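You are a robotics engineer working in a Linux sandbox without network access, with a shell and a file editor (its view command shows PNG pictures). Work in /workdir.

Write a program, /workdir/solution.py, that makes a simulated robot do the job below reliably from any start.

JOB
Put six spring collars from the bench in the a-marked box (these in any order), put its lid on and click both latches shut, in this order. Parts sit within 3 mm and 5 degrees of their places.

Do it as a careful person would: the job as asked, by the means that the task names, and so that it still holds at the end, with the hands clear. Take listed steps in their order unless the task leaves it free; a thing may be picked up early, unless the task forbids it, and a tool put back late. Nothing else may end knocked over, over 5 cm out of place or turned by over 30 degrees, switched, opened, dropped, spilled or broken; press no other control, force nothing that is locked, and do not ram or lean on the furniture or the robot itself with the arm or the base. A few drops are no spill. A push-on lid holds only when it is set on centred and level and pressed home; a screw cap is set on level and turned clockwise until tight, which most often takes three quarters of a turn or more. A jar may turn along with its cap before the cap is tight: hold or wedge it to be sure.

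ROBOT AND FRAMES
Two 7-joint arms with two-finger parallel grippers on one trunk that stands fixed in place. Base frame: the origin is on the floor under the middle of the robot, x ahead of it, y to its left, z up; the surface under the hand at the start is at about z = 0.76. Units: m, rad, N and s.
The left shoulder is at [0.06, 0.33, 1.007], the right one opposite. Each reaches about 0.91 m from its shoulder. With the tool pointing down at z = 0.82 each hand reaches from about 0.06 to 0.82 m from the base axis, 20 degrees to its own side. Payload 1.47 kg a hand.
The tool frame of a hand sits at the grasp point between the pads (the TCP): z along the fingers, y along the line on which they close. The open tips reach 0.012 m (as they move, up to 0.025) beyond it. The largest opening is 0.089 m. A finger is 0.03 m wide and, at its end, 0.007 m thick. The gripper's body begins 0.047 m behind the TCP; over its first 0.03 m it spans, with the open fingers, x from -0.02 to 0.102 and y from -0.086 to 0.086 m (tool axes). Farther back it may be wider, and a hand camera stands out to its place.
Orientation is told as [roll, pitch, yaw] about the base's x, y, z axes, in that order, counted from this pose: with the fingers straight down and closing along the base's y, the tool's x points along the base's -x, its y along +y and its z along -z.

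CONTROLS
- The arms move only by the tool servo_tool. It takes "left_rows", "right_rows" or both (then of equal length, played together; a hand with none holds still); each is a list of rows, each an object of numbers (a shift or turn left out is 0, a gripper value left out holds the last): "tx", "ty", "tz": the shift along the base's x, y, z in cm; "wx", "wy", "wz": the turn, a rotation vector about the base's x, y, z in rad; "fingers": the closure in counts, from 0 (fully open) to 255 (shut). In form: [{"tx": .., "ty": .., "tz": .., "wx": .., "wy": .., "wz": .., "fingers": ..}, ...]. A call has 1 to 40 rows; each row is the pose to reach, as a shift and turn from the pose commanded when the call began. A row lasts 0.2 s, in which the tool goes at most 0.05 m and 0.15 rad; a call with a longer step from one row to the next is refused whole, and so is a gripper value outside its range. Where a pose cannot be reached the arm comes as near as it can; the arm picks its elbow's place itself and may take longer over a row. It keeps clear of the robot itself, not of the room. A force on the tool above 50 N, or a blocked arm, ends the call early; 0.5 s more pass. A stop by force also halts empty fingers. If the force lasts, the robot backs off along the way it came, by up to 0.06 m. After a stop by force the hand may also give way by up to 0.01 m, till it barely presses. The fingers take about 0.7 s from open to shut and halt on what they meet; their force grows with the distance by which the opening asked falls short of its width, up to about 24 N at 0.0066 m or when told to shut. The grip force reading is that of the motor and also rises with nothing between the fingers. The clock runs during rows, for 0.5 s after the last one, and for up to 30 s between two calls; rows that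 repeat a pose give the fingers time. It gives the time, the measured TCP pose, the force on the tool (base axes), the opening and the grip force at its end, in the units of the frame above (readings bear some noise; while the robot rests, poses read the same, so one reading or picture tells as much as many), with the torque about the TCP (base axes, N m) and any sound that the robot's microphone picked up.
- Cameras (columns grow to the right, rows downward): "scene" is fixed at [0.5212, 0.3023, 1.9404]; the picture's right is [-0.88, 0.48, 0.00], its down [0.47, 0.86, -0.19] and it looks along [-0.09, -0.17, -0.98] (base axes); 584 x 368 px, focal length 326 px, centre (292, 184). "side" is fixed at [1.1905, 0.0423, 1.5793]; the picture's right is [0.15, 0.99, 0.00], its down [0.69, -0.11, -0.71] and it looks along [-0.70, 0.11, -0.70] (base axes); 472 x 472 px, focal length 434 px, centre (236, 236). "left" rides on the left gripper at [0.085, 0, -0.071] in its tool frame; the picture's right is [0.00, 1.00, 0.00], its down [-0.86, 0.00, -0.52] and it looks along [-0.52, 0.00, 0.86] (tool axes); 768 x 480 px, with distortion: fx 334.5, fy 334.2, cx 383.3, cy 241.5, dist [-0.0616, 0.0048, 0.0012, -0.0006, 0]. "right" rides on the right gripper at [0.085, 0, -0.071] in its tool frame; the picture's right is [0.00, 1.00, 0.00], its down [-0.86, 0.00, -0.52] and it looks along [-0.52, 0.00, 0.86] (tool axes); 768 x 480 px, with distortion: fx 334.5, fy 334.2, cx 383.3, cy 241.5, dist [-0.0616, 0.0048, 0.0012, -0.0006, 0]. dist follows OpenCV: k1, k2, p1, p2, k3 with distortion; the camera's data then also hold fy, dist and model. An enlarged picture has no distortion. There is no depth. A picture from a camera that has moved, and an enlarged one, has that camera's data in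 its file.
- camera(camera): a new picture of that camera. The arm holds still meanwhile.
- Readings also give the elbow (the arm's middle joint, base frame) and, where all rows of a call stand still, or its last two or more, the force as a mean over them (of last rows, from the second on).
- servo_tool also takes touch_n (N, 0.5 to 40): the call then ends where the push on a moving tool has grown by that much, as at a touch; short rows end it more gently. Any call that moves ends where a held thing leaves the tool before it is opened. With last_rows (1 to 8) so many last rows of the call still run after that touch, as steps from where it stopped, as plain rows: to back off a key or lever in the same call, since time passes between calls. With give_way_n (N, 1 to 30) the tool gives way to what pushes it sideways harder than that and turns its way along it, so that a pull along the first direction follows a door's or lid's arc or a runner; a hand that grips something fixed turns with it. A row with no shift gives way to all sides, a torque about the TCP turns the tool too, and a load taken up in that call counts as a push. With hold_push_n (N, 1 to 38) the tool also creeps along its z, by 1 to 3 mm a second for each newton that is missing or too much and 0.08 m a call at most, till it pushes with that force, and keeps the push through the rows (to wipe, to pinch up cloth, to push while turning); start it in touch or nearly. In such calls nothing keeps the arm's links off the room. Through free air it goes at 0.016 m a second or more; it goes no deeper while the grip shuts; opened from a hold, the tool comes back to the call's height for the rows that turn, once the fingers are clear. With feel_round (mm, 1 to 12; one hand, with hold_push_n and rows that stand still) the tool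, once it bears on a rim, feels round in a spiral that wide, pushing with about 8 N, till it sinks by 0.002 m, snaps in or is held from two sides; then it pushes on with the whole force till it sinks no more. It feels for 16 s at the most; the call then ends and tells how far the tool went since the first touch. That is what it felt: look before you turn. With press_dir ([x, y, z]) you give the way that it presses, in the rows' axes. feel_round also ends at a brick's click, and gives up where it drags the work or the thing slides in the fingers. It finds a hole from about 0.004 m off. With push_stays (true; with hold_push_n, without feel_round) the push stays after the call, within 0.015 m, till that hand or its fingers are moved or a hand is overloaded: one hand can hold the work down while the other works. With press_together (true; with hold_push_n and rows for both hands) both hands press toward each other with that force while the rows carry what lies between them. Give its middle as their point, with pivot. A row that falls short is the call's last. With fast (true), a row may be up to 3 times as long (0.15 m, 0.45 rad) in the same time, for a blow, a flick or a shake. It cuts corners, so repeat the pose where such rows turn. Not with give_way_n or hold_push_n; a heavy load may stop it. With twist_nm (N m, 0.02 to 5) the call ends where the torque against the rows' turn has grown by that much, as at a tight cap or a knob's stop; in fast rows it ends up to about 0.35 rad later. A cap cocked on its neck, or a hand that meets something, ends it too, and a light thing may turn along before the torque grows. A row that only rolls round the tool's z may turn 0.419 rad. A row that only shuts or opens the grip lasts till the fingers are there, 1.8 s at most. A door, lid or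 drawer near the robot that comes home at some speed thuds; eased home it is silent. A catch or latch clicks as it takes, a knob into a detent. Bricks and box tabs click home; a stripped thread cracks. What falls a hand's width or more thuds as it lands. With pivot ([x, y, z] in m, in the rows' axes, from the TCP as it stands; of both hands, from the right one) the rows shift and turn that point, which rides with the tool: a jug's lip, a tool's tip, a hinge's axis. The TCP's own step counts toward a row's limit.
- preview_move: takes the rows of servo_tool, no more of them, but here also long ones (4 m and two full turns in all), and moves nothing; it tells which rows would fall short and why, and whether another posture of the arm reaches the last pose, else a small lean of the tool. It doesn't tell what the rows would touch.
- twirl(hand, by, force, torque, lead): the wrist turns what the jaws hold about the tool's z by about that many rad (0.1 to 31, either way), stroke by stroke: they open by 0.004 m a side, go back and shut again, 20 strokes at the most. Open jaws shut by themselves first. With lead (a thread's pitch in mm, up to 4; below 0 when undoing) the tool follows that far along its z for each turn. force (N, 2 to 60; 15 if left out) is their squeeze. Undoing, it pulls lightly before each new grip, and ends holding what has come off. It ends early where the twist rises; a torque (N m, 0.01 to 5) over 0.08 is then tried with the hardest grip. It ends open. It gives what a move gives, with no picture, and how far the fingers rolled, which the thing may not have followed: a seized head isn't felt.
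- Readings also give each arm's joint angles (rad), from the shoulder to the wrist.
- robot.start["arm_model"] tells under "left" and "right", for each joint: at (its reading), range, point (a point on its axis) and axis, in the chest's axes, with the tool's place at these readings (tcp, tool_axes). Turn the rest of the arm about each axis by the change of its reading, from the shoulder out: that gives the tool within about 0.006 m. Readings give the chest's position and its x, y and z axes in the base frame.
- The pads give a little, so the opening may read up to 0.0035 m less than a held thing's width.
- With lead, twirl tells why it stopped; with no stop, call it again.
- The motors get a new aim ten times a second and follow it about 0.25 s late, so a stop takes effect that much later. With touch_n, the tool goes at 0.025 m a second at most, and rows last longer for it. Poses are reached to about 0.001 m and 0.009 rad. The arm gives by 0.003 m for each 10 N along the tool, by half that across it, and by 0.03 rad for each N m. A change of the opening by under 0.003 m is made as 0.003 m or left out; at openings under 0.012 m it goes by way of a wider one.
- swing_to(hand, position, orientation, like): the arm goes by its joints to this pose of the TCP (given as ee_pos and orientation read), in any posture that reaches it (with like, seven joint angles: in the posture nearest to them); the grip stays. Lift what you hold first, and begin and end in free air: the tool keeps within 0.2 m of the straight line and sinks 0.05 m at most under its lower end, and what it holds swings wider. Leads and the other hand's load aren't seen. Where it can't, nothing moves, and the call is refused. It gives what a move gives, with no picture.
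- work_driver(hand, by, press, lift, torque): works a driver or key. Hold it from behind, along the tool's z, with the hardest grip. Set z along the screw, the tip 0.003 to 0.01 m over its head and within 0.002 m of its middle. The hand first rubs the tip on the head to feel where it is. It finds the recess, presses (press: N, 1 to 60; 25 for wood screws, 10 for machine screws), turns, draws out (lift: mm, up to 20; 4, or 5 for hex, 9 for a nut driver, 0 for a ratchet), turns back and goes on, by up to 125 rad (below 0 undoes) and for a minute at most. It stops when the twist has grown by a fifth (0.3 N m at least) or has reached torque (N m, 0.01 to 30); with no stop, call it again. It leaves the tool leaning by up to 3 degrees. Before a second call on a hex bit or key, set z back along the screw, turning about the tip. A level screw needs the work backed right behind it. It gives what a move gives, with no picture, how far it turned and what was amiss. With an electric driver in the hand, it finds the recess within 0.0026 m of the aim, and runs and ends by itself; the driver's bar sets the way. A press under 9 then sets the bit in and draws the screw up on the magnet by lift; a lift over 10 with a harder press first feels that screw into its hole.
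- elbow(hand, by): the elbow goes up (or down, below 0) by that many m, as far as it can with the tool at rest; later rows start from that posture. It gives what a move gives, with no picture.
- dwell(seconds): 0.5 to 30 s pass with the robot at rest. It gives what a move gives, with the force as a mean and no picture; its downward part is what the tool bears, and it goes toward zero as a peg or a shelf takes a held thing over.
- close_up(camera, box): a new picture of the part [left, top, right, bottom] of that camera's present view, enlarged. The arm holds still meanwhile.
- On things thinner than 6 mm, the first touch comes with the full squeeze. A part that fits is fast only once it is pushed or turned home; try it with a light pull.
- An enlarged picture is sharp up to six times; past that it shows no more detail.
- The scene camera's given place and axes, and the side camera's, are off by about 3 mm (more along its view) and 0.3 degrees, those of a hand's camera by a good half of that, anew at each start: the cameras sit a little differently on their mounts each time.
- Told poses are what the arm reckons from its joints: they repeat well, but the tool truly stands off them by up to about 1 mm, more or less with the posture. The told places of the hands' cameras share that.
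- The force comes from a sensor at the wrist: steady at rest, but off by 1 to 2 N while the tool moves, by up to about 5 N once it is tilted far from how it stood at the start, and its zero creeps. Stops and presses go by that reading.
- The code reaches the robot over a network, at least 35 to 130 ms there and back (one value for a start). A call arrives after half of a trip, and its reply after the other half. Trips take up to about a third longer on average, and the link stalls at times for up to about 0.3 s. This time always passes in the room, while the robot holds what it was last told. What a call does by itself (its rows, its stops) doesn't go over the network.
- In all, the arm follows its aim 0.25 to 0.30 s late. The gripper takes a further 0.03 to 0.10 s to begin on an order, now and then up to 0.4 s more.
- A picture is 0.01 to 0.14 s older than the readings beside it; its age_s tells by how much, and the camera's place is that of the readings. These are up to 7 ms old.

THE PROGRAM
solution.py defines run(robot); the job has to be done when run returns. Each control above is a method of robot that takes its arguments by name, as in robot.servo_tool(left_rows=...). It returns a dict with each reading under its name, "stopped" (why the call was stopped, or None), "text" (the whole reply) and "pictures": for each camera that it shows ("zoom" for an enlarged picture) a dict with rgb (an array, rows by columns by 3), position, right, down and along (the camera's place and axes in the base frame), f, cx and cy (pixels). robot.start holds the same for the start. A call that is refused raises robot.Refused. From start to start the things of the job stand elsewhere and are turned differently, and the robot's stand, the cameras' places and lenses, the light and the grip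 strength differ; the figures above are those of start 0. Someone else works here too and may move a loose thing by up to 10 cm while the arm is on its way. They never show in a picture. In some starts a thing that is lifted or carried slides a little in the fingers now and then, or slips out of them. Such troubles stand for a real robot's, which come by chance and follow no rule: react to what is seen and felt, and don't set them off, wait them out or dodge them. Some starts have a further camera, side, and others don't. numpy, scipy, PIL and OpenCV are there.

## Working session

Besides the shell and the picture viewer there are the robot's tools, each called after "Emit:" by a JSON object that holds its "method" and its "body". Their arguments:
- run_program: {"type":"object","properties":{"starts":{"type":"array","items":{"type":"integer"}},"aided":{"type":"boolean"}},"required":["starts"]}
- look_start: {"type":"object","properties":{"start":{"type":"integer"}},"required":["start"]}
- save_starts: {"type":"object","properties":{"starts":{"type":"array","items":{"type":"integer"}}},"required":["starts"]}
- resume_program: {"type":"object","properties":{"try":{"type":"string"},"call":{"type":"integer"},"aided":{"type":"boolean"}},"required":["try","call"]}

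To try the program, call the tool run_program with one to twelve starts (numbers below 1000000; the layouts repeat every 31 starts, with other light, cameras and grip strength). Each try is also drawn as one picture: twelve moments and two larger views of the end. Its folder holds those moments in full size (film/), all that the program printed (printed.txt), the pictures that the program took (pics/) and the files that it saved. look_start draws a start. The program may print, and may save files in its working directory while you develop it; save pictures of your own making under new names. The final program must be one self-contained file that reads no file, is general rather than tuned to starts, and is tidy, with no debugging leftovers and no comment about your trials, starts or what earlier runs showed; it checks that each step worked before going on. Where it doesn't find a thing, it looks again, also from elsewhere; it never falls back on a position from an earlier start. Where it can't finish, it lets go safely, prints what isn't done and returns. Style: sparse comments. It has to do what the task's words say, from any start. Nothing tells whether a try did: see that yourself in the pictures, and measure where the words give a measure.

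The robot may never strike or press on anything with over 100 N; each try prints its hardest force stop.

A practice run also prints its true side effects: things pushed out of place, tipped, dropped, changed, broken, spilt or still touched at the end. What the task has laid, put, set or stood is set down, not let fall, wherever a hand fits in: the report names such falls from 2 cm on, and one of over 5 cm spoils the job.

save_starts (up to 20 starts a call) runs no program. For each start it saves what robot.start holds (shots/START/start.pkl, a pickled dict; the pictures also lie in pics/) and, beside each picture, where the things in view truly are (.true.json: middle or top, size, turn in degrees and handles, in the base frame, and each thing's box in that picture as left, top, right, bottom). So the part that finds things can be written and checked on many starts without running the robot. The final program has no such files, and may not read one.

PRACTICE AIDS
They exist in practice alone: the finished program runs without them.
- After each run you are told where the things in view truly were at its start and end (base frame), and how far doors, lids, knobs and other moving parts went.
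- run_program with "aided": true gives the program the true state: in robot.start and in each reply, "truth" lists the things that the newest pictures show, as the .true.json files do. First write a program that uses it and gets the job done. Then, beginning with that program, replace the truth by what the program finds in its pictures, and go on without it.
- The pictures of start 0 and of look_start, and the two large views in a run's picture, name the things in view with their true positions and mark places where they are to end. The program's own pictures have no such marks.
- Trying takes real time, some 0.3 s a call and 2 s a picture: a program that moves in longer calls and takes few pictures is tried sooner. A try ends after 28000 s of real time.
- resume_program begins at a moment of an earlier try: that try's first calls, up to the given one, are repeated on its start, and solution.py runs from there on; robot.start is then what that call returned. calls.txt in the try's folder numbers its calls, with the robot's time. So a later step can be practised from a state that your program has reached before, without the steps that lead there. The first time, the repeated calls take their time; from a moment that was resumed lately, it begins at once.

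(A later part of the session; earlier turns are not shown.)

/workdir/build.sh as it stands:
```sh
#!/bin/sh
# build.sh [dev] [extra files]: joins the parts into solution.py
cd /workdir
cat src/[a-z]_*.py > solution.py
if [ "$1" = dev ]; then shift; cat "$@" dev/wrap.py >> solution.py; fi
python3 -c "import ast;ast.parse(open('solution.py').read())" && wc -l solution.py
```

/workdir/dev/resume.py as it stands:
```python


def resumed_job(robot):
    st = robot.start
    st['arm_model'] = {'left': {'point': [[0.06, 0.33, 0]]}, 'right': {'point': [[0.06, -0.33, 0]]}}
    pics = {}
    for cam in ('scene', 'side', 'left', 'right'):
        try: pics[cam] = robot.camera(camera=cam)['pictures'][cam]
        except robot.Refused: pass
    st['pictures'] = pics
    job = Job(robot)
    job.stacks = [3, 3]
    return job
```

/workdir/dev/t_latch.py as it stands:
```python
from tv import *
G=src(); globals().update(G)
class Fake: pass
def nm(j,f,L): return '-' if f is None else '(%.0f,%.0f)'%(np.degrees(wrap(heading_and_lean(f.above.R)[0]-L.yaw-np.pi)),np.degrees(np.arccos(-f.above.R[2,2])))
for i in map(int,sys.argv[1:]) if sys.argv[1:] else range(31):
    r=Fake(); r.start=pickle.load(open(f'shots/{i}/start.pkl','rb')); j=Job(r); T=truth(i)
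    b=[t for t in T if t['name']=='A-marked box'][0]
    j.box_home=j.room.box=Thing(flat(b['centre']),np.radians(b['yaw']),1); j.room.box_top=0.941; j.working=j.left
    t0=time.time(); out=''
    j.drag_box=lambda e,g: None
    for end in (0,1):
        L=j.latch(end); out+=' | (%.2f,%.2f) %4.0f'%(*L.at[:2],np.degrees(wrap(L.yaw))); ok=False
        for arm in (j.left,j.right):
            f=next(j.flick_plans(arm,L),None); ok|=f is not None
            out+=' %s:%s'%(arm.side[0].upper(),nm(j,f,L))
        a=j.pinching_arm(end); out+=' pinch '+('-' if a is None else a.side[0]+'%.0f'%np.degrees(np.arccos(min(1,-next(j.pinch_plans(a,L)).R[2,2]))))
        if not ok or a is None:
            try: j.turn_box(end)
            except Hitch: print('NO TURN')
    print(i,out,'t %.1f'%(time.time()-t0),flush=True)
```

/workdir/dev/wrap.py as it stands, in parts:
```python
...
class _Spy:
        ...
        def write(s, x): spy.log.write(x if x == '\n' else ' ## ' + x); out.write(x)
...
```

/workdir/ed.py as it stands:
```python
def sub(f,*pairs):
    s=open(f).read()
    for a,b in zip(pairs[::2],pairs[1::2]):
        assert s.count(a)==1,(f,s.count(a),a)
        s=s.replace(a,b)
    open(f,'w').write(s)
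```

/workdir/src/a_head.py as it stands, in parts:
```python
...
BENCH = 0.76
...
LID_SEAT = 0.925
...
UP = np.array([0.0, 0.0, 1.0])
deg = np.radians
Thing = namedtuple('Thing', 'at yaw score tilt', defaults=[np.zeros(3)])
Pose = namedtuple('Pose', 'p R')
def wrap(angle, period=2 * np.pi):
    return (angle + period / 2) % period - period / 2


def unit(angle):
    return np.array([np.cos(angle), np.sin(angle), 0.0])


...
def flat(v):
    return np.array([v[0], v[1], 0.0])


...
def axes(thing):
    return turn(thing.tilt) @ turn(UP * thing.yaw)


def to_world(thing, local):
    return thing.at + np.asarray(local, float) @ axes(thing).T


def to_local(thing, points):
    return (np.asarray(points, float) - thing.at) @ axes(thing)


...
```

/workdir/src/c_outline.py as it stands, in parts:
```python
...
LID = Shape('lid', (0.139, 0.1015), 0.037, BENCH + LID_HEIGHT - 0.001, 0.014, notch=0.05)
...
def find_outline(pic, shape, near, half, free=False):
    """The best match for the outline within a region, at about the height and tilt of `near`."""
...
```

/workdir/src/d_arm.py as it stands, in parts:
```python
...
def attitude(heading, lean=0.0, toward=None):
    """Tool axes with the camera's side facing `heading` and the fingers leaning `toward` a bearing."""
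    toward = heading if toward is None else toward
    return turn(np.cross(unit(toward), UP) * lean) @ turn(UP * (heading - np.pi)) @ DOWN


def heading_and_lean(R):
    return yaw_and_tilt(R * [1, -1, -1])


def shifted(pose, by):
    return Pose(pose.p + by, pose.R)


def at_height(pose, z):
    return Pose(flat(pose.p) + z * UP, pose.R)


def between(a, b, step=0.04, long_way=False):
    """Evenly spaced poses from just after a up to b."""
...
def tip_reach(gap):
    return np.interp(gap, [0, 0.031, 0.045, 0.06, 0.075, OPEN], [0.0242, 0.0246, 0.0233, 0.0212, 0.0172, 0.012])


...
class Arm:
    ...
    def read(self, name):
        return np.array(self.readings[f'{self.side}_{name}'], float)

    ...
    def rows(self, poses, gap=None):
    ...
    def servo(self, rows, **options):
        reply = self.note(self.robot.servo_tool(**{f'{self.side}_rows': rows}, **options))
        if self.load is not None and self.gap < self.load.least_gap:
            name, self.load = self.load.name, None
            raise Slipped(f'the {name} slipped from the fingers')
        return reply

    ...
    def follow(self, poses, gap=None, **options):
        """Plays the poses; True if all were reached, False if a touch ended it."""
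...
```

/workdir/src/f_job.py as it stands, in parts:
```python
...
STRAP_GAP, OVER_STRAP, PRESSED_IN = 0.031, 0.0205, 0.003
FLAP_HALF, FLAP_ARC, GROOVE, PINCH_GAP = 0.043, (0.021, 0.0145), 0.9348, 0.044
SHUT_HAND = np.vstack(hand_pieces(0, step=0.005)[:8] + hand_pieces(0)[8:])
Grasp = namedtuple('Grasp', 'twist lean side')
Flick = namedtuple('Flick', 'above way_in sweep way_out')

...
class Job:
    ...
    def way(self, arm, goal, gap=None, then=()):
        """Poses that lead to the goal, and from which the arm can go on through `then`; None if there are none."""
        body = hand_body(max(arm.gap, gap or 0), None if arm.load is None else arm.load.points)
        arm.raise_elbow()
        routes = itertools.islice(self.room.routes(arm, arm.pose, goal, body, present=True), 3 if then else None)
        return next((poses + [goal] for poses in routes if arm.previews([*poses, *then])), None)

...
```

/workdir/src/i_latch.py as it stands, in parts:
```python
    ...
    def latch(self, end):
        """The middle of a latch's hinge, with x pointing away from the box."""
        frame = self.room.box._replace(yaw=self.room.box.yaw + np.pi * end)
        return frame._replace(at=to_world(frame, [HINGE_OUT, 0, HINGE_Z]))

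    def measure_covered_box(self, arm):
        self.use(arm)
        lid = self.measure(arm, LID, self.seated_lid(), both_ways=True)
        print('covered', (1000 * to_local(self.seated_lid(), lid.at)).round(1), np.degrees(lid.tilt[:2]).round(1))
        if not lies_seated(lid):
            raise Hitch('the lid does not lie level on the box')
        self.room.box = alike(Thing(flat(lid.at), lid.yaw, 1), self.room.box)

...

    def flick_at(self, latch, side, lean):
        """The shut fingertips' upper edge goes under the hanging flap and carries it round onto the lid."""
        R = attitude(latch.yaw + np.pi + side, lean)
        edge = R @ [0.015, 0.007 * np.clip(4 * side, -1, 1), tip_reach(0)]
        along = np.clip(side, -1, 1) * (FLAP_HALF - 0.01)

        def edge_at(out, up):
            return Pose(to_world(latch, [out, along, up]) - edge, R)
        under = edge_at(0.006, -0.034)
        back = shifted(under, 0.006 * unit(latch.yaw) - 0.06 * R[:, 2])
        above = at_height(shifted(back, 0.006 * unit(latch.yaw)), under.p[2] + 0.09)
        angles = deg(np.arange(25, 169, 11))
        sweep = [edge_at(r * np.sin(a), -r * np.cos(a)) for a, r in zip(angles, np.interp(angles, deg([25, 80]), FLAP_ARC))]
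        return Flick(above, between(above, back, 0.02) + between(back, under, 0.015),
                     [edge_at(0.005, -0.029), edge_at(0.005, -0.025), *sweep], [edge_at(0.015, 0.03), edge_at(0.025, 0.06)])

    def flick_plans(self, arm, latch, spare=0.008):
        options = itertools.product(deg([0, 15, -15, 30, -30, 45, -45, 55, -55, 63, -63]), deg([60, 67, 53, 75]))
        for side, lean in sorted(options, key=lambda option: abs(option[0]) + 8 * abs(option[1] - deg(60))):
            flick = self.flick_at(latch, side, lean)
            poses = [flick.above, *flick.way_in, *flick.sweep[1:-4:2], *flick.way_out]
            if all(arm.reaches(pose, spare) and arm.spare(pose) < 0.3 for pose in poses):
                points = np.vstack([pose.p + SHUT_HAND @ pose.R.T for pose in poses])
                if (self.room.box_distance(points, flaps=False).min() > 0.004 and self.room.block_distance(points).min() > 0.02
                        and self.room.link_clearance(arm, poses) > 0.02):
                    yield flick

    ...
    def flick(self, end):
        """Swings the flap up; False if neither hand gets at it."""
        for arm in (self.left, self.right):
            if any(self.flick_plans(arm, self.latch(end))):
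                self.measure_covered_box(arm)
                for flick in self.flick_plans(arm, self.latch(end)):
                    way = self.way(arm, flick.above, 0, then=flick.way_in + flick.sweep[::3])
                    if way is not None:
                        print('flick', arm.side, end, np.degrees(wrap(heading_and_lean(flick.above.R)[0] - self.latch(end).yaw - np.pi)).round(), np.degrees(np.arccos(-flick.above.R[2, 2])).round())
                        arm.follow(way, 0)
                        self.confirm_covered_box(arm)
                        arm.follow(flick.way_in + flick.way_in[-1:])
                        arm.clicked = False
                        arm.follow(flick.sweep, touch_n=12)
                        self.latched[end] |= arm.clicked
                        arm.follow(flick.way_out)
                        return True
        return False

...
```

```bash
cd /workdir; cut -c1-230 runs/033_start1/log.txt | sed 's/<shut_latch<<lambda><shut_latches//' | grep -v 'look_down' | sed -n '6,42p'
```

```text
 ## covered ##   ## [-0.9  0.4  1. ] ##   ## [ 0. -0.]
 ## flick ##   ## left ##   ## 0 ##   ## -55.0 ##   ## 60.0
13 301.0 flick l 22 [0.4648, 0.2627, 1.0013] F [0.9, 0.0, 0.1] gap 0.0 q 1.1 -0.5 -1.3 2.3 0.5 1.1 -1.8 ez 1.27   
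14 302.4 flick l 4 [0.4604, 0.2731, 0.9776] F [1.0, 0.1, 0.0] gap 0.0 q 1.2 -0.6 -1.4 2.4 0.5 1.0 -1.9 ez 1.25   
15 302.4 picture<confirm_covered_box<flick left
      truth ('front', 165.0)
 ## confirm ##   ## [-1.5 -1.3  0. ] ##   ## 0.43
16 305.2 flick l 10 [0.4748, 0.2138, 0.8869] F [0.9, 0.3, -0.1] gap 0.0 q 1.6 -0.7 -1.7 2.4 0.6 0.7 -2.1 ez 1.23   
17 309.3 flick l 16 [0.4727, 0.2175, 0.9366] F [-1.9, 2.5, 3.3] gap 0.0 q 1.4 -0.6 -1.5 2.4 0.6 0.8 -2.0 ez 1.24 TOUCH  
      truth ('BOX', 0.597, 0.083, 0.848, -30.0, 0) ('LID', 0.596, 0.084, 0.933, -30.0, 0) ('front', 44.8)
18 310.3 flick l 2 [0.4586, 0.2227, 0.979] F [0.9, 0.0, 0.1] gap 0.0 q 1.2 -0.6 -1.3 2.4 0.6 0.9 -1.9 ez 1.25   
      truth ('front', 43.5)
 ## covered ##   ## [-4.   0.3  0.7] ##   ## [ 0. -0.]
27 322.6 raise_elbow<way<go<pinch l 0 [0.5767, 0.0509, 1.0451] F [0.0, -0.6, -1.6] gap 0.0 q 1.1 0.6 -0.6 1.2 -0.2 1.5 1.7 ez 1.24   
29 324.6 go<pinch l 6 [0.4834, 0.154, 0.9939] F [0.6, 0.5, -0.5] gap 0.0446 q 1.1 -0.1 -0.7 2.0 -0.0 1.2 1.5 ez 1.30   
30 324.6 picture<confirm_covered_box<pinch left
 ## confirm ##   ## [-0.7  1.1  0. ] ##   ## 1.0
31 325.9 pinch l 2 [0.4829, 0.151, 0.9728] F [0.2, 0.5, -0.4] gap 0.0446 q 1.1 -0.0 -0.7 2.1 -0.0 1.1 1.5 ez 1.30   
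32 328.4 touch<pinch l 10 [0.4825, 0.1509, 0.9591] F [-0.3, 0.7, 0.3] gap 0.0446 q 1.1 -0.0 -0.7 2.1 -0.0 1.1 1.5 ez 1.30 TOUCH  
      truth ('front', 47.0)
 ## pinch touch ##   ## True ##   ## 0.9 ##   ## 0.0
33 330.0 press<pinch l 5 [0.483, 0.1507, 0.9581] F [-4.9, 2.8, 11.0] gap 0.0464 q 1.1 -0.0 -0.7 2.1 -0.0 1.1 1.5 ez 1.30   
      truth ('front', 49.3)
34 331.2 grip<pinch l 1 [0.4833, 0.1503, 0.9697] F [-12.3, 6.1, 31.0] gap 0.0065 q 1.1 -0.0 -0.6 2.1 -0.0 1.1 1.5 ez 1.30   
      truth ('LID', 0.599, 0.082, 0.933, -30.0, 0) ('front', 9.7)
 ## pinch ##   ## left ##   ## gap ##   ## 0.0065 ##   ## climb ##   ## 11.5 ##   ## False ##   ## [-12.3   6.1  31. ]
35 333.4 grip<unpinch l 1 [0.4851, 0.15, 0.9711] F [0.0, 0.4, -0.8] gap 0.0338 q 1.1 -0.0 -0.6 2.1 -0.0 1.1 1.5 ez 1.30   
      truth ('front', 14.9)
36 334.4 rise<unpinch l 2 [0.483, 0.1506, 0.9792] F [0.3, 0.3, -0.8] gap 0.0338 q 1.0 -0.1 -0.6 2.1 -0.0 1.1 1.5 ez 1.30   
37 335.4 rise<unpinch l 2 [0.4848, 0.1501, 0.9966] F [0.2, 0.6, -0.5] gap 0.0338 q 1.0 -0.1 -0.6 2.0 -0.0 1.2 1.5 ez 1.30   
 ## the latch did not click; trying again
 ## covered ##   ## [-3.2  0.   0.9] ##   ## [ 0. -0.]
 ## flick ##   ## left ##   ## 0 ##   ## -55.0 ##   ## 60.0
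46 347.3 flick l 10 [0.4662, 0.2685, 0.9764] F [0.7, 0.1, -0.2] gap 0.0 q -0.1 -0.0 -0.2 2.3 1.0 1.4 -2.3 ez 1.30   
47 347.3 picture<confirm_covered_box<flick left
 ## confirm ##   ## [-1.4 -1.2  0. ] ##   ## 0.7
48 350.1 flick l 10 [0.4812, 0.2107, 0.8873] F [0.6, 0.3, -0.1] gap 0.0 q -0.0 0.2 -0.1 2.3 1.2 1.2 -2.4 ez 1.29   
```

```bash
cd /workdir; cat > dev/r_x5.py <<'EOF'
def run(robot):
    job = resumed_job(robot); job.working = job.left
    pic = job.first_pics[-2]
    lid = find_outline(pic, LID, Thing(flat(job.left.pose.p) + (LID_SEAT - BENCH) * UP, 0, 0), (0.15, 0.15), True)
    job.room.box = Thing(flat(lid.at), lid.yaw, 1); job.room.box_top = 0.941
    end = min((0, 1), key=lambda end: job.latch(end).at[0]); arm = job.left
    job.measure_covered_box(arm)
    L = job.latch(end)
    flick = next(job.flick_plans(arm, L))
    arm.follow(job.way(arm, flick.above, 0, then=flick.way_in + flick.sweep[::3]), 0)
    arm.follow(flick.way_in + flick.way_in[-1:])
    f0 = arm.read('contact_force')
    side = wrap(heading_and_lean(flick.above.R)[0] - L.yaw - np.pi)
    for k, pose in enumerate(flick.sweep):
        rep = arm.servo(arm.rows([pose]))
        p = arm.pose; edge = p.p + p.R @ [0.015, 0.007 * np.clip(4 * side, -1, 1), tip_reach(0)]
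        T = {t['name']: t for t in rep['truth']}
        b = T.get('A-marked box lid')
        print(k, (1000 * to_local(L, edge)).round(1), ((arm.read('contact_force') - f0) @ axes(L)).round(1), [t['now'] for n, t in T.items() if 'box' in n and 'latch' in n],
              b and (1000 * to_local(L, b['centre']) + [138, 0, -11]).round(0))
        if k in (1, 6, 10, 13, 15): robot.camera(camera='left')
    print([t for n, t in T.items() if 'latch' in n])
EOF
./build.sh dev dev/resume.py dev/r_x5.py
```

```text
1461 solution.py
```

Emit:
{"method": "resume_program", "body": {"try": "023_start1", "call": 152, "aided": true}}

```text
start 1: the program ran to its end; ended at 319 s after 36 calls; force stops 0; side effects: box latch is still touched; picture: runs/034_start1/film.png
truly, at the start (base frame, m): spring collar middle [0.671, -0.371, 0.771], turned -9.0 degrees; A-marked box top [0.594, 0.086, 0.763], turned -30.0 degrees; spring collar middle [0.469, -0.267, 0.771], turned -8.0 degrees; spring collar middle [0.618, -0.26, 0.771], turned -1.0 degrees; spring collar middle [0.753, -0.169, 0.771], turned -87.0 degrees; spring collar middle [0.451, -0.158, 0.771], turned 6.0 degrees; spring collar middle [0.489, -0.397, 0.771], turned -24.0 degrees; A-marked box middle [0.594, 0.086, 0.848], turned -30.0 degrees; A-marked box lid middle [0.573, 0.411, 0.768], turned 4.0 degrees; A-marked box front latch middle [0.473, 0.156, 0.911], turned to 165.0 degrees (shut 0.0, open 165.0); grey latch tongue middle [0.464, 0.161, 0.904], turned to 0.0 degrees (shut 0.0, open 20.0); collar grip middle [0.433, -0.173, 0.775], turned to -0.0 degrees (shut 0.0, open 40.0); collar grip middle [0.448, -0.278, 0.775], turned to -0.0 degrees (shut 0.0, open 40.0);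 collar grip middle [0.466, -0.402, 0.775], turned to -0.0 degrees (shut 0.0, open 40.0); collar grip middle [0.598, -0.273, 0.775], turned to -0.0 degrees (shut 0.0, open 40.0); collar grip middle [0.65, -0.382, 0.775], turned to -0.0 degrees (shut 0.0, open 40.0)
truly, at the end (base frame, m): A-marked box middle [0.6, 0.081, 0.848], turned -30.0 degrees; A-marked box lid middle [0.598, 0.082, 0.933], turned -30.0 degrees; A-marked box front latch middle [0.474, 0.154, 0.931], turned to 35.5 degrees (shut 0.0, open 165.0); grey latch tongue middle [0.475, 0.154, 0.943], turned to -0.0 degrees (shut 0.0, open 20.0); grey strap end middle [0.564, 0.102, 0.937], turned to 0.0 degrees (shut 0.0, open 33.0); A-marked box lid handle middle [0.598, 0.082, 0.937], slid to -0.0 (shut 0.0, open 0.022); grey strap end middle [0.633, 0.061, 0.937], turned to 0.0 degrees (shut 0.0, open 33.0); A-marked box rear latch middle [0.721, 0.01, 0.911], turned to 165.0 degrees (shut 0.0, open 165.0); grey latch tongue middle [0.729, 0.005, 0.904], turned to 0.0 degrees (shut 0.0, open 20.0)
truly, parts that move: A-marked box front latch turns from 0 (shut) to 165 (open) degrees: 165 at the start, 35.5 to 165 on the way, 35.5 at the end; grey latch tongue turns from 0 (shut) to 20 (open) degrees: 0 at the start, 0 to 0 on the way, 0 at the end; collar grip turns from 0 (shut) to 40 (open) degrees: -0 at the start, -0 to -0 on the way, -0 at the end; collar grip turns from 0 (shut) to 40 (open) degrees: -0 at the start, -0 to -0 on the way, -0 at the end; collar grip turns from 0 (shut) to 40 (open) degrees: -0 at the start, -0 to -0 on the way, -0 at the end; collar grip turns from 0 (shut) to 40 (open) degrees: -0 at the start, -0 to -0 on the way, -0 at the end; collar grip turns from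 0 (shut) to 40 (open) degrees: -0 at the start, -0 to -0 on the way, -0 at the end; grey strap end turns from 0 (shut) to 33 (open) degrees: 0 at the start, 0 to 0 on the way, 0 at the end
covered [-1.   0.4  0.9] [ 0.1 -0. ]
0 [  6.2 -31.7 -28.7] [ 0.1  0.5 -0.2] [165.0] [-1.  1.  0.]
1 [  4.5 -32.4 -25.9] [ 1.5 -0.3 -1.4] [165.0] [-1.  1.  0.]
2 [  8.9 -31.7 -19.3] [ 2.3 -0.9 -2.5] [145.1, 165.0] [-1.  1.  1.]
3 [ 12.2 -31.6 -15.4] [ 2.2 -0.7 -2.7] [133.0, 165.0] [-1.  1.  1.]
4 [ 13.8 -30.9 -12.5] [ 2.4 -0.6 -2.2] [125.4, 165.0] [-2.  1.  1.]
5 [ 13.3 -31.6  -9.2] [ 2.7  0.3 -2.1] [120.3, 165.0] [-3.  0.  2.]
6 [ 15.5 -32.5  -5.3] [ 3.7 -0.2 -1.6] [107.5, 165.0] [-3.  0.  2.]
7 [ 14.5 -31.6  -2.3] [ 3.7 -0.2 -1.5] [105.0, 165.0] [-4.  1.  2.]
8 [ 14.3 -31.7  -0.3] [ 4.5 -1.  -1.3] [100.2, 165.0] [-4.  1.  3.]
9 [ 14.6 -31.5   3.5] [ 5.  -0.7 -0.6] [91.4, 165.0] [-4.  1.  3.]
10 [ 13.8 -32.5   6.1] [ 6.3 -1.1  1.2] [71.5, 165.0] [-4.  1.  0.]
11 [ 12.  -31.9   8.7] [ 6.7 -1.7  2.2] [63.4, 165.0] [-4.  1.  0.]
12 [ 10.5 -31.9  10.9] [ 7.9 -1.5  3.8] [56.6, 165.0] [-5.  0.  0.]
13 [  7.7 -31.1  12.9] [ 5.5 -1.2  3. ] [51.4, 165.0] [-7.  2.  0.]
14 [  6.5 -31.1  13.4] [ 8.7 -0.7  5.7] [49.0, 165.0] [-7.  2.  0.]
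15 [  2.8 -31.2  17. ] [10.3  0.1 10.8] [35.7, 165.0] [-7.  2.  0.]
[{'name': 'grey latch tongue', 'centre': [0.729, 0.005, 0.904], 'moves': 'turns', 'axis': [0.51, 0.86, 0.0], 'pivot': [0.725, 0.008, 0.902], 'now': 0.0, 'shut_open': [0.0, 20.0]}, {'name': 'A-marked box front latch', 'centre': [0.474, 0.154, 0.931], 'handles': [[0.467, 0.159, 0.936]], 'moves': 'turns', 'axis': [-0.51, -0.86, 0.0], 'pivot': [0.48, 0.151, 0.922], 'now': 35.7, 'shut_open': [0.0, 165.0]}, {'name': 'A-marked box rear latch', 'centre': [0.721, 0.01, 0.911], 'handles': [[0.72, 0.01, 0.901]], 'moves': 'turns', 'axis': [0.51, 0.86, 0.0], 'pivot': [0.719, 0.011, 0.922], 'now': 165.0, 'shut_open': [0.0, 165.0]}]
```

```bash
cd /workdir; ls runs/034_start1/*.png; python - <<'EOF'
import cv2,glob,numpy as np
fs=sorted(glob.glob('runs/034_start1/v*.png'))[-5:]
ims=[cv2.resize(cv2.imread(f)[200:440,230:550],None,fx=1.6,fy=1.6,interpolation=cv2.INTER_CUBIC) for f in fs]
ims.append(ims[0]*0)
cv2.imwrite('/tmp/m.png',np.vstack([np.hstack(ims[:3]),np.hstack(ims[3:])]))
EOF
```

```text
runs/034_start1/film.png
runs/034_start1/v001.png
runs/034_start1/v002.png
runs/034_start1/v003.png
runs/034_start1/v004.png
runs/034_start1/v007.png
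runs/034_start1/v011.png
runs/034_start1/v018.png
runs/034_start1/v024.png
runs/034_start1/v029.png
runs/034_start1/v033.png
runs/034_start1/v036.png
```

View /tmp/m.png

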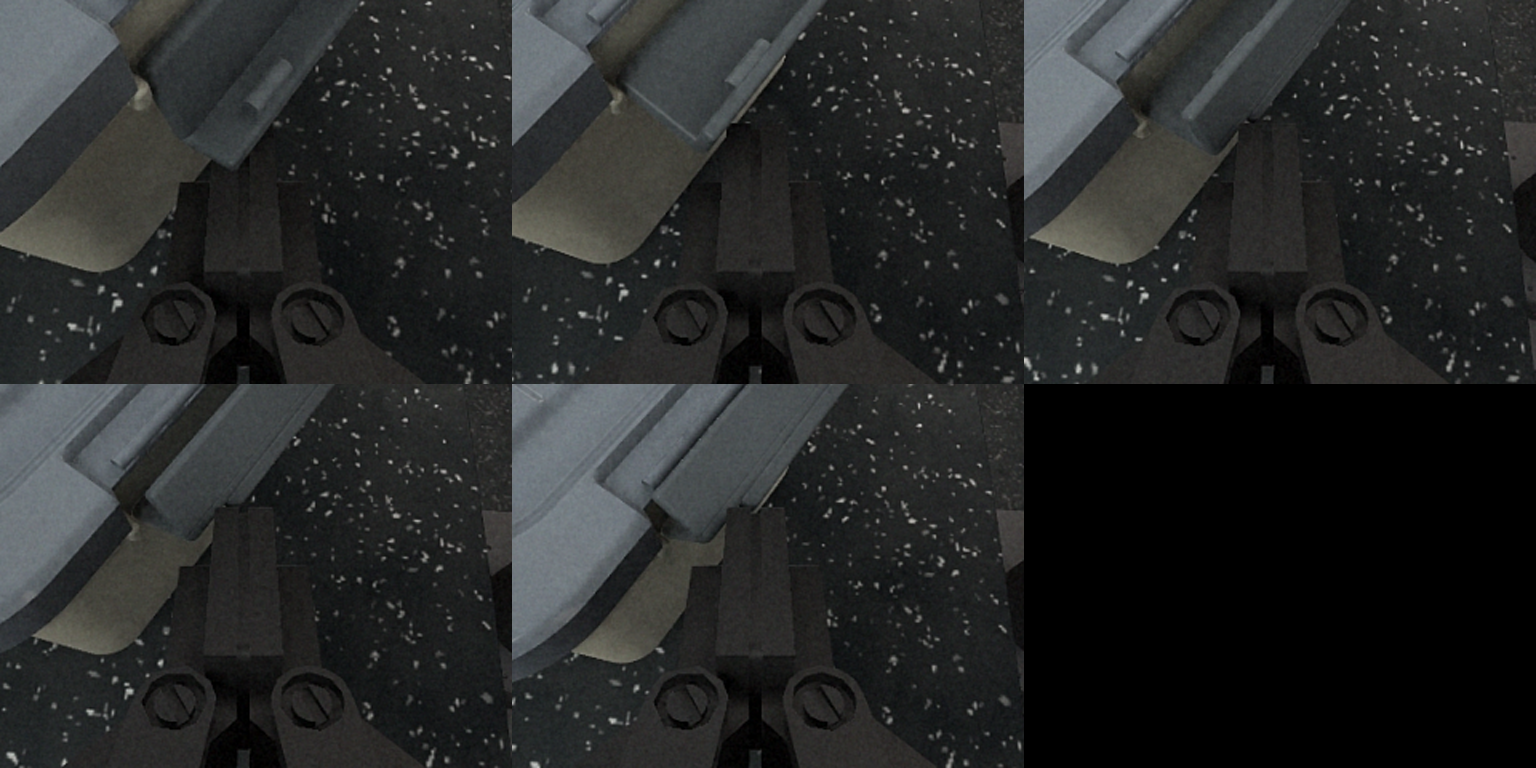

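```bash
cd /workdir; cat > /tmp/e3.py <<'EOF'
from ed import sub
sub('src/i_latch.py',
"""        under = edge_at(0.006, -0.034)
""",
"""        under = edge_at(-0.001, -0.036)
""",
"""        angles = deg(np.arange(25, 169, 11))
        sweep = [edge_at(r * np.sin(a), -r * np.cos(a)) for a, r in zip(angles, np.interp(angles, deg([25, 80]), FLAP_ARC))]
""",
"""        sweep = [edge_at(FLAP_ARC * np.sin(a) - 0.006, -FLAP_ARC * np.cos(a) - 0.0045) for a in deg(np.linspace(12, 157, 14))]
""",
"[edge_at(0.005, -0.029), edge_at(0.005, -0.025), *sweep]", "[edge_at(-0.0015, -0.031), *sweep]",
"(FLAP_HALF - 0.01)", "(FLAP_HALF - 0.008)")
sub('src/f_job.py', "0.043, (0.021, 0.0145), 0.9348", "0.043, 0.0225, 0.9348")
EOF
python /tmp/e3.py; python dev/t_latch.py 2>&1 | cut -c1-200 | grep -E 'turn|TURN|\((-?)(45|55|63),|L:- R:-'; sed -i 's/if k in (1, 6, 10, 13, 15): robot.camera(camera=.left.)/pass/; /print(\[t for n, t in T/d' dev/r_x5.py; ./build.sh dev dev/resume.py dev/r_x5.py
```

```text
0  | (0.39,0.20) -149 L:(30,60) R:(0,60) pinch l0 | (0.62,0.34)   31 L:(55,60) R:- pinch l0 t 0.1
1  | (0.71,0.02)  -30 L:- R:(-55,60) pinch r16 | (0.47,0.15)  150 L:(-55,60) R:(0,60) pinch l0 t 0.1
2  | (0.74,0.17)  -74 L:(-45,60) R:(-30,60) pinch l8 | (0.66,0.43)  106 L:(0,60) R:- pinch l0 t 0.1
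4  | (0.67,0.04)  -26 L:- R:(-55,60) pinch l0 | (0.42,0.17)  154 L:- R:(0,60) pinch l0 t 0.2
5  | (0.66,0.37)  109 L:(0,60) R:- pinch l0 | (0.74,0.11)  -71 L:(-55,60) R:(-30,60) pinch l8 t 0.2
13  | (0.60,-0.09)  -87 L:(-55,60) R:(0,60) pinch l0 | (0.59,0.19)   93 L:(0,60) R:(63,67) pinch l0 t 0.2
15  | (0.40,0.25)  163 L:- R:(0,60) pinch l0 | (0.66,0.17)  -17 L:- R:(-63,67) pinch l0 t 0.2
turn box 35.0 0
16  | (0.46,0.24) -174 L:(45,60) R:(0,60) pinch l0 | (0.74,0.27)    6 L:- R:- pinch l0 t 1.9
17  | (0.69,0.20)   32 L:(55,60) R:- pinch l0 | (0.46,0.06) -148 L:(0,60) R:(-30,60) pinch l0 t 0.1
18  | (0.73,0.14)  -58 L:(-63,67) R:(-45,60) pinch l8 | (0.58,0.38)  122 L:(0,60) R:- pinch l0 t 0.2
19  | (0.42,0.37)  145 L:(-45,60) R:(45,60) pinch l0 | (0.65,0.21)  -35 L:- R:(-45,60) pinch l0 t 0.1
21  | (0.37,0.05) -153 L:(0,60) R:(-30,60) pinch l0 | (0.62,0.17)   27 L:(45,60) R:- pinch l0 t 0.1
22  | (0.50,0.04)  -65 L:(-45,60) R:(0,60) pinch l0 | (0.38,0.29)  115 L:(-30,60) R:(55,60) pinch l0 t 0.1
turn box 26.0 0
25  | (0.41,0.26) -174 L:(55,60) R:(0,60) pinch l0 | (0.69,0.28)    6 L:- R:- pinch l0 t 1.2
27  | (0.49,0.00)  -77 L:(-45,60) R:(0,60) pinch l0 | (0.43,0.27)  103 L:(-15,60) R:(63,67) pinch l0 t 0.1
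29  | (0.36,0.21)  137 L:(-63,67) R:(15,60) pinch l0 | (0.56,0.02)  -43 L:- R:(-15,60) pinch l0 t 0.2
turn box 18.0 0
30  | (0.41,0.06)  179 L:(30,60) R:(0,60) pinch l0 | (0.68,0.06)   -1 L:- R:- pinch l0 t 0.6
1459 solution.py
```

Emit:
{"method": "resume_program", "body": {"try": "023_start1", "call": 152, "aided": true}}

```text
start 1: the program ran to its end; ended at 317 s after 30 calls; force stops 0; side effects: box latch is still touched; box latch tongue is still touched; picture: runs/035_start1/film.png
truly, at the start (base frame, m): spring collar middle [0.671, -0.371, 0.771], turned -9.0 degrees; A-marked box top [0.594, 0.086, 0.763], turned -30.0 degrees; spring collar middle [0.469, -0.267, 0.771], turned -8.0 degrees; spring collar middle [0.618, -0.26, 0.771], turned -1.0 degrees; spring collar middle [0.753, -0.169, 0.771], turned -87.0 degrees; spring collar middle [0.451, -0.158, 0.771], turned 6.0 degrees; spring collar middle [0.489, -0.397, 0.771], turned -24.0 degrees; A-marked box middle [0.594, 0.086, 0.848], turned -30.0 degrees; A-marked box lid middle [0.573, 0.411, 0.768], turned 4.0 degrees; A-marked box front latch middle [0.473, 0.156, 0.911], turned to 165.0 degrees (shut 0.0, open 165.0); grey latch tongue middle [0.464, 0.161, 0.904], turned to 0.0 degrees (shut 0.0, open 20.0); collar grip middle [0.433, -0.173, 0.775], turned to -0.0 degrees (shut 0.0, open 40.0); collar grip middle [0.448, -0.278, 0.775], turned to -0.0 degrees (shut 0.0, open 40.0); collar grip middle [0.466, -0.402, 0.775], turned to -0.0 degrees (shut 0.0, open 40.0); collar grip middle [0.598, -0.273, 0.775], turned to -0.0 degrees (shut 0.0, open 40.0); collar grip middle [0.65, -0.382, 0.775], turned to -0.0 degrees (shut 0.0, open 40.0)
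truly, at the end (base frame, m): A-marked box middle [0.603, 0.079, 0.848], turned -31.0 degrees; A-marked box lid middle [0.602, 0.08, 0.933], turned -31.0 degrees; grey latch tongue middle [0.474, 0.156, 0.94], turned to 0.0 degrees (shut 0.0, open 20.0); A-marked box front latch middle [0.476, 0.154, 0.928], turned to 52.5 degrees (shut 0.0, open 165.0); grey strap end middle [0.567, 0.1, 0.937], turned to 0.0 degrees (shut 0.0, open 33.0); A-marked box lid handle middle [0.602, 0.08, 0.937], slid to -0.0 (shut 0.0, open 0.022); grey strap end middle [0.637, 0.059, 0.937], turned to 0.0 degrees (shut 0.0, open 33.0); A-marked box rear latch middle [0.724, 0.007, 0.911], turned to 165.0 degrees (shut 0.0, open 165.0); grey latch tongue middle [0.732, 0.002, 0.904], turned to 0.0 degrees (shut 0.0, open 20.0)
truly, parts that move: A-marked box front latch turns from 0 (shut) to 165 (open) degrees: 165 at the start, 52.5 to 165 on the way, 52.5 at the end; grey latch tongue turns from 0 (shut) to 20 (open) degrees: 0 at the start, 0 to 0 on the way, 0 at the end; collar grip turns from 0 (shut) to 40 (open) degrees: -0 at the start, -0 to -0 on the way, -0 at the end; collar grip turns from 0 (shut) to 40 (open) degrees: -0 at the start, -0 to -0 on the way, -0 at the end; collar grip turns from 0 (shut) to 40 (open) degrees: -0 at the start, -0 to -0 on the way, -0 at the end; collar grip turns from 0 (shut) to 40 (open) degrees: -0 at the start, -0 to -0 on the way, -0 at the end; collar grip turns from 0 (shut) to 40 (open) degrees: -0 at the start, -0 to -0 on the way, -0 at the end; grey strap end turns from 0 (shut) to 33 (open) degrees: 0 at the start, 0 to 0 on the way, 0 at the end
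covered [-0.9  0.4  0.9] [ 0. -0.]
0 [ -0.6 -33.6 -30.9] [ 0.1  0.3 -0.3] [165.0] [-1.  1. -0.]
1 [ -1.3 -34.5 -27. ] [ 1.2 -0.1 -0.2] [165.0] [-1.  1. -0.]
2 [  1.7 -34.  -25. ] [ 1.1 -1.5 -1.4] [165.0] [-1.  1. -0.]
3 [  7.3 -32.2 -22.8] [ 0.4  0.5 -0.1] [165.0] [-1.  1. -0.]
4 [  9.8 -33.6 -20.3] [ 0.1  0.5 -0.4] [165.0] [-1.  1. -0.]
5 [ 12.9 -33.6 -17.3] [ 0.6 -0.  -0.8] [165.0] [-1.  1. -0.]
6 [ 15.3 -33.7 -13.2] [ 2.5  0.2 -2.4] [165.0] [-1.  1. -0.]
7 [ 16.7 -34.2  -8.7] [ 3.2 -0.3 -2.2] [165.0] [-1.  1.  1.]
8 [ 17.2 -34.2  -4.5] [ 4.2 -0.6 -1.9] [165.0] [-2.  0.  1.]
9 [ 16.  -33.5   0. ] [ 5.1 -1.  -1. ] [165.0] [-3.  0.  2.]
10 [ 14.5 -33.4   4.6] [ 4.9 -0.9 -1.1] [165.0] [-5.  0.  3.]
11 [ 13.5 -34.2   8.3] [4.2 0.2 1.3] [165.0] [-5.  1. -0.]
12 [  9.1 -33.   11.8] [ 4.6 -1.1  0.8] [165.0] [-8.  1. -0.]
13 [  7.3 -32.9  13.8] [7.6 0.3 2.7] [165.0] [-8.  1. -0.]
14 [  2.2 -34.2  16.8] [ 4.8 -0.8  2.1] [165.0] [-12.   1.  -0.]
```

```bash
cd /workdir; python - <<'EOF'
import re
s=open('src/i_latch.py').read()
a=s.index("    def flick_at("); b=s.index("    def flick_plans(")
s=s[:a]+'''    def flick_at(self, latch, side, lean):
        """The shut fingertips' upper edge swings the flap out by its end, then goes behind it and lays it on the lid."""
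        R = attitude(latch.yaw + np.pi + side, lean)
        edge = R @ [0.015, 0.007 * np.clip(4 * side, -1, 1), tip_reach(0)]
        along = np.clip(side, -1, 1) * (FLAP_HALF - 0.01)

        def edge_at(out, up):
            return Pose(to_world(latch, [out, along, up]) - edge, R)

        def arc(radius, *angles):
            return [edge_at(radius * np.sin(a), -radius * np.cos(a)) for a in deg(np.linspace(*angles))]
        under = edge_at(0.006, -0.034)
        back = shifted(under, 0.006 * unit(latch.yaw) - 0.06 * R[:, 2])
        above = at_height(shifted(back, 0.006 * unit(latch.yaw)), under.p[2] + 0.09)
        swing = [edge_at(0.005, -0.029), edge_at(0.005, -0.025), *arc(FLAP_END, 25, 120, 10)]
        return Flick(above, between(above, back, 0.02) + between(back, under, 0.015), swing,
                     arc(FLAP_END + 0.009, 115, 65, 4) + arc(FLAP_BACK + 0.005, 55, 55, 2), arc(FLAP_BACK, 70, 170, 8),
                     [edge_at(0.015, 0.03), edge_at(0.025, 0.06)])

'''+s[b:]
s=s.replace("*flick.sweep[1:-4:2], *flick.way_out]","*flick.swing[1::2], *flick.regrip, *flick.push[:3], *flick.way_out]")
s=s.replace("then=flick.way_in + flick.sweep[::3]","then=flick.way_in + flick.swing[::3] + flick.regrip")
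s=s.replace("""                        arm.clicked = False
                        arm.follow(flick.sweep, touch_n=12)
""","""                        arm.clicked = False
                        for stroke in (flick.swing, flick.regrip, flick.push):
                            arm.follow(stroke, touch_n=10)
""")
open('src/i_latch.py','w').write(s)
from ed import sub
sub('src/f_job.py',"FLAP_HALF, FLAP_ARC, GROOVE, PINCH_GAP = 0.043, 0.0225, 0.9348, 0.044","FLAP_HALF, FLAP_END, FLAP_BACK = 0.043, 0.021, 0.0145\nGROOVE, PINCH_GAP = 0.9348, 0.044",
"'above way_in sweep way_out'","'above way_in swing regrip push way_out'")
sub('dev/r_x5.py',"flick.sweep[::3]","flick.swing[::3]","enumerate(flick.sweep)","enumerate(flick.swing + flick.regrip + flick.push + flick.way_out)","    f0 =","    robot.camera(camera='left')\n    f0 =")
EOF
python dev/t_latch.py 2>&1 | cut -c1-200 | grep -E 'turn|TURN|\((-?)(63),|L:- R:-'; ./build.sh dev dev/resume.py dev/r_x5.py
```

```text
13  | (0.60,-0.09)  -87 L:(-55,60) R:(0,60) pinch l0 | (0.59,0.19)   93 L:(0,60) R:(63,60) pinch l0 t 0.2
15  | (0.40,0.25)  163 L:- R:(0,60) pinch l0 | (0.66,0.17)  -17 L:- R:(-63,60) pinch l0 t 0.2
turn box 35.0 0
16  | (0.46,0.24) -174 L:(55,60) R:(0,60) pinch l0 | (0.74,0.27)    6 L:- R:- pinch l0 t 2.3
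18  | (0.73,0.14)  -58 L:(-63,60) R:(-45,60) pinch l8 | (0.58,0.38)  122 L:(0,60) R:- pinch l0 t 0.2
turn box 26.0 0
25  | (0.41,0.26) -174 L:(63,60) R:(0,60) pinch l0 | (0.69,0.28)    6 L:- R:- pinch l0 t 1.5
27  | (0.49,0.00)  -77 L:(-45,60) R:(0,60) pinch l0 | (0.43,0.27)  103 L:(-15,60) R:(63,60) pinch l0 t 0.2
29  | (0.36,0.21)  137 L:(-63,60) R:(15,60) pinch l0 | (0.56,0.02)  -43 L:- R:(-15,60) pinch l0 t 0.2
turn box 18.0 0
30  | (0.41,0.06)  179 L:(30,60) R:(0,60) pinch l0 | (0.68,0.06)   -1 L:- R:- pinch l0 t 0.7
1466 solution.py
```

Emit:
{"method": "resume_program", "body": {"try": "023_start1", "call": 152, "aided": true}}

```text
start 1: the program ran to its end; ended at 329 s after 44 calls; force stops 0; side effects: none; picture: runs/036_start1/film.png
truly, at the start (base frame, m): spring collar middle [0.671, -0.371, 0.771], turned -9.0 degrees; A-marked box top [0.594, 0.086, 0.763], turned -30.0 degrees; spring collar middle [0.469, -0.267, 0.771], turned -8.0 degrees; spring collar middle [0.618, -0.26, 0.771], turned -1.0 degrees; spring collar middle [0.753, -0.169, 0.771], turned -87.0 degrees; spring collar middle [0.451, -0.158, 0.771], turned 6.0 degrees; spring collar middle [0.489, -0.397, 0.771], turned -24.0 degrees; A-marked box middle [0.594, 0.086, 0.848], turned -30.0 degrees; A-marked box lid middle [0.573, 0.411, 0.768], turned 4.0 degrees; A-marked box front latch middle [0.473, 0.156, 0.911], turned to 165.0 degrees (shut 0.0, open 165.0); grey latch tongue middle [0.464, 0.161, 0.904], turned to 0.0 degrees (shut 0.0, open 20.0); collar grip middle [0.433, -0.173, 0.775], turned to -0.0 degrees (shut 0.0, open 40.0); collar grip middle [0.448, -0.278, 0.775], turned to -0.0 degrees (shut 0.0, open 40.0); collar grip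 middle [0.466, -0.402, 0.775], turned to -0.0 degrees (shut 0.0, open 40.0); collar grip middle [0.598, -0.273, 0.775], turned to -0.0 degrees (shut 0.0, open 40.0); collar grip middle [0.65, -0.382, 0.775], turned to -0.0 degrees (shut 0.0, open 40.0)
truly, at the end (base frame, m): A-marked box middle [0.594, 0.085, 0.848], turned -30.0 degrees; A-marked box lid middle [0.594, 0.085, 0.933], turned -30.0 degrees; grey latch tongue middle [0.475, 0.154, 0.944], turned to 0.4 degrees (shut 0.0, open 20.0); A-marked box front latch middle [0.471, 0.156, 0.932], turned to 15.6 degrees (shut 0.0, open 165.0); grey strap end middle [0.559, 0.105, 0.937], turned to 0.0 degrees (shut 0.0, open 33.0); A-marked box lid handle middle [0.594, 0.085, 0.937], slid to -0.0 (shut 0.0, open 0.022); grey strap end middle [0.629, 0.065, 0.937], turned to 0.0 degrees (shut 0.0, open 33.0); A-marked box rear latch middle [0.716, 0.015, 0.911], turned to 165.0 degrees (shut 0.0, open 165.0); grey latch tongue middle [0.724, 0.01, 0.904], turned to 0.0 degrees (shut 0.0, open 20.0)
truly, parts that move: A-marked box front latch turns from 0 (shut) to 165 (open) degrees: 165 at the start, 15.3 to 165 on the way, 15.6 at the end; grey latch tongue turns from 0 (shut) to 20 (open) degrees: 0 at the start, 0 to 0 on the way, 0 at the end; collar grip turns from 0 (shut) to 40 (open) degrees: -0 at the start, -0 to -0 on the way, -0 at the end; collar grip turns from 0 (shut) to 40 (open) degrees: -0 at the start, -0 to -0 on the way, -0 at the end; collar grip turns from 0 (shut) to 40 (open) degrees: -0 at the start, -0 to -0 on the way, -0 at the end; collar grip turns from 0 (shut) to 40 (open) degrees: -0 at the start, -0 to -0 on the way, -0 at the end; collar grip turns from 0 (shut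) to 40 (open) degrees: -0 at the start, -0 to -0 on the way, -0 at the end; grey strap end turns from 0 (shut) to 33 (open) degrees: 0 at the start, 0 to 0 on the way, 0 at the end
covered [-0.9  0.4  0.9] [ 0.1 -0. ]
0 [  5.2 -32.2 -28.7] [ 0.5  0.3 -0.2] [165.0, 165.0] [-1.  1.  0.]
1 [  5.  -31.7 -25.8] [ 1.2 -1.7 -1.6] [163.0, 165.0] [-1.  1.  0.]
2 [  9.6 -31.2 -19. ] [ 3.3 -0.5 -2. ] [144.3, 165.0] [-1.  1.  1.]
3 [ 12.  -31.1 -16.6] [ 2.4  0.2 -2.4] [136.0, 165.0] [-1.  1.  1.]
4 [ 14.5 -32.1 -14.6] [ 2.3  1.2 -1.6] [126.6, 165.0] [-1.  1.  0.]
5 [ 17.3 -32.  -11.2] [0.2 0.6 0.2] [117.1, 165.0] [-1.  1.  0.]
6 [ 19.8 -31.3  -8.1] [0.1 0.2 0.2] [117.1, 165.0] [-1.  1.  0.]
7 [ 20.4 -32.7  -3.9] [ 0.1  0.1 -0.1] [117.1, 165.0] [-1.  1.  0.]
8 [ 20.9 -30.8  -1.2] [ 1.1 -0.1  0.1] [114.0, 165.0] [-1.  1.  0.]
9 [ 21.  -32.5   3.9] [0.3 0.1 0.3] [104.1, 165.0] [-1.  1.  0.]
10 [ 19.6 -31.4   7.3] [ 2.6 -0.5  0.7] [95.5, 165.0] [-1.  1.  0.]
11 [ 18.5 -31.2   9.6] [ 2.6 -0.1  1. ] [89.4, 165.0] [-1.  1.  0.]
12 [ 26.8 -31.6  13.2] [0.  0.4 0.3] [88.9, 165.0] [-1.  1.  0.]
13 [ 29.5 -31.4   4.5] [0.3 0.2 0.4] [88.9, 165.0] [-1.  1.  0.]
14 [ 29.8 -32.   -4.5] [0.2 0.1 0.2] [88.9, 165.0] [-1.  1.  0.]
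15 [ 27.5 -31.3 -13.1] [0.1 0.2 0.3] [88.9, 165.0] [-1.  1.  0.]
16 [ 15.5 -32.1 -11. ] [0.5 0.1 0.3] [88.9, 165.0] [-1.  1.  0.]
17 [ 15.8 -31.7 -10.9] [0.4 0.  0.1] [88.9, 165.0] [-1.  1.  0.]
18 [ 14.4 -31.4  -5.6] [ 1.4 -0.1 -0.2] [84.7, 165.0] [-1.  1.  0.]
19 [ 14.  -32.   -0.9] [ 0.1  0.2 -0.1] [73.3, 165.0] [-1.  1.  0.]
20 [ 14.3 -31.9   2. ] [ 0.5 -0.1  0. ] [66.2, 165.0] [-1.  1.  0.]
21 [ 13.7 -31.9   5.2] [ 0.5 -1.  -0.4] [57.0, 165.0] [-1.  1.  0.]
22 [ 11.1 -30.9   9.6] [ 0.6 -0.6 -0.3] [40.8, 165.0] [-1.  1.  0.]
23 [  9.  -31.7  10.7] [ 0.4 -0.   0. ] [36.3, 165.0] [-1.  1.  0.]
24 [  6.8 -32.   13.1] [ 0.8  0.4 -0.1] [26.9, 165.0] [-1.  1.  0.]
25 [  2.5 -31.7  14.2] [ 3.5 -0.1  0.4] [15.3, 165.0] [-2.  0.  0.]
26 [ 14.5 -31.3  29.9] [ 0.4 -0.2 -0.2] [15.6, 165.0] [-2.  1.  0.]
27 [ 25.  -32.1  60.2] [0.2 0.3 0.1] [15.6, 165.0] [-2.  1.  0.]
```

```bash
cd /workdir; python - <<'EOF'
from ed import sub
sub('src/i_latch.py',"""        return Flick(above, between(above, back, 0.02) + between(back, under, 0.015), swing,
                     arc(FLAP_END + 0.009, 115, 65, 4) + arc(FLAP_BACK + 0.005, 55, 55, 2), arc(FLAP_BACK, 70, 170, 8),
                     [edge_at(0.015, 0.03), edge_at(0.025, 0.06)])
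""","""        regrip = [*arc(FLAP_END + 0.01, 115, 48, 5), edge_at(0.012, -0.019)]
        push = [edge_at(0.012, -0.015), *arc(FLAP_BACK, 55, 172, 9)]
        return Flick(above, between(above, back, 0.02) + between(back, under, 0.015), swing, regrip, push,
                     [edge_at(0.015, 0.03), edge_at(0.025, 0.06)])
""", "*flick.push[:3]", "*flick.push[:5]")
sub('src/f_job.py',"0.043, 0.021, 0.0145","0.043, 0.0197, 0.0145")
EOF
python dev/t_latch.py 2>&1 | cut -c1-200 | grep -E 'turn|TURN|\((-?)(63),|L:- R:-'; ./build.sh dev
```

```text
13  | (0.60,-0.09)  -87 L:(-55,60) R:(0,60) pinch l0 | (0.59,0.19)   93 L:(0,60) R:(63,60) pinch l0 t 0.2
15  | (0.40,0.25)  163 L:- R:(0,60) pinch l0 | (0.66,0.17)  -17 L:- R:(-63,60) pinch l0 t 0.2
turn box 35.0 0
16  | (0.46,0.24) -174 L:(55,60) R:(0,60) pinch l0 | (0.74,0.27)    6 L:- R:- pinch l0 t 2.3
18  | (0.73,0.14)  -58 L:(-63,60) R:(-45,60) pinch l8 | (0.58,0.38)  122 L:(0,60) R:- pinch l0 t 0.2
turn box 26.0 0
25  | (0.41,0.26) -174 L:(63,60) R:(0,60) pinch l0 | (0.69,0.28)    6 L:- R:- pinch l0 t 1.4
27  | (0.49,0.00)  -77 L:(-45,60) R:(0,60) pinch l0 | (0.43,0.27)  103 L:(-15,60) R:(63,60) pinch l0 t 0.2
29  | (0.36,0.21)  137 L:(-63,60) R:(15,60) pinch l0 | (0.56,0.02)  -43 L:- R:(-15,60) pinch l0 t 0.2
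turn box 18.0 0
30  | (0.41,0.06)  179 L:(30,60) R:(0,60) pinch l0 | (0.68,0.06)   -1 L:- R:- pinch l0 t 0.7
1432 solution.py
```

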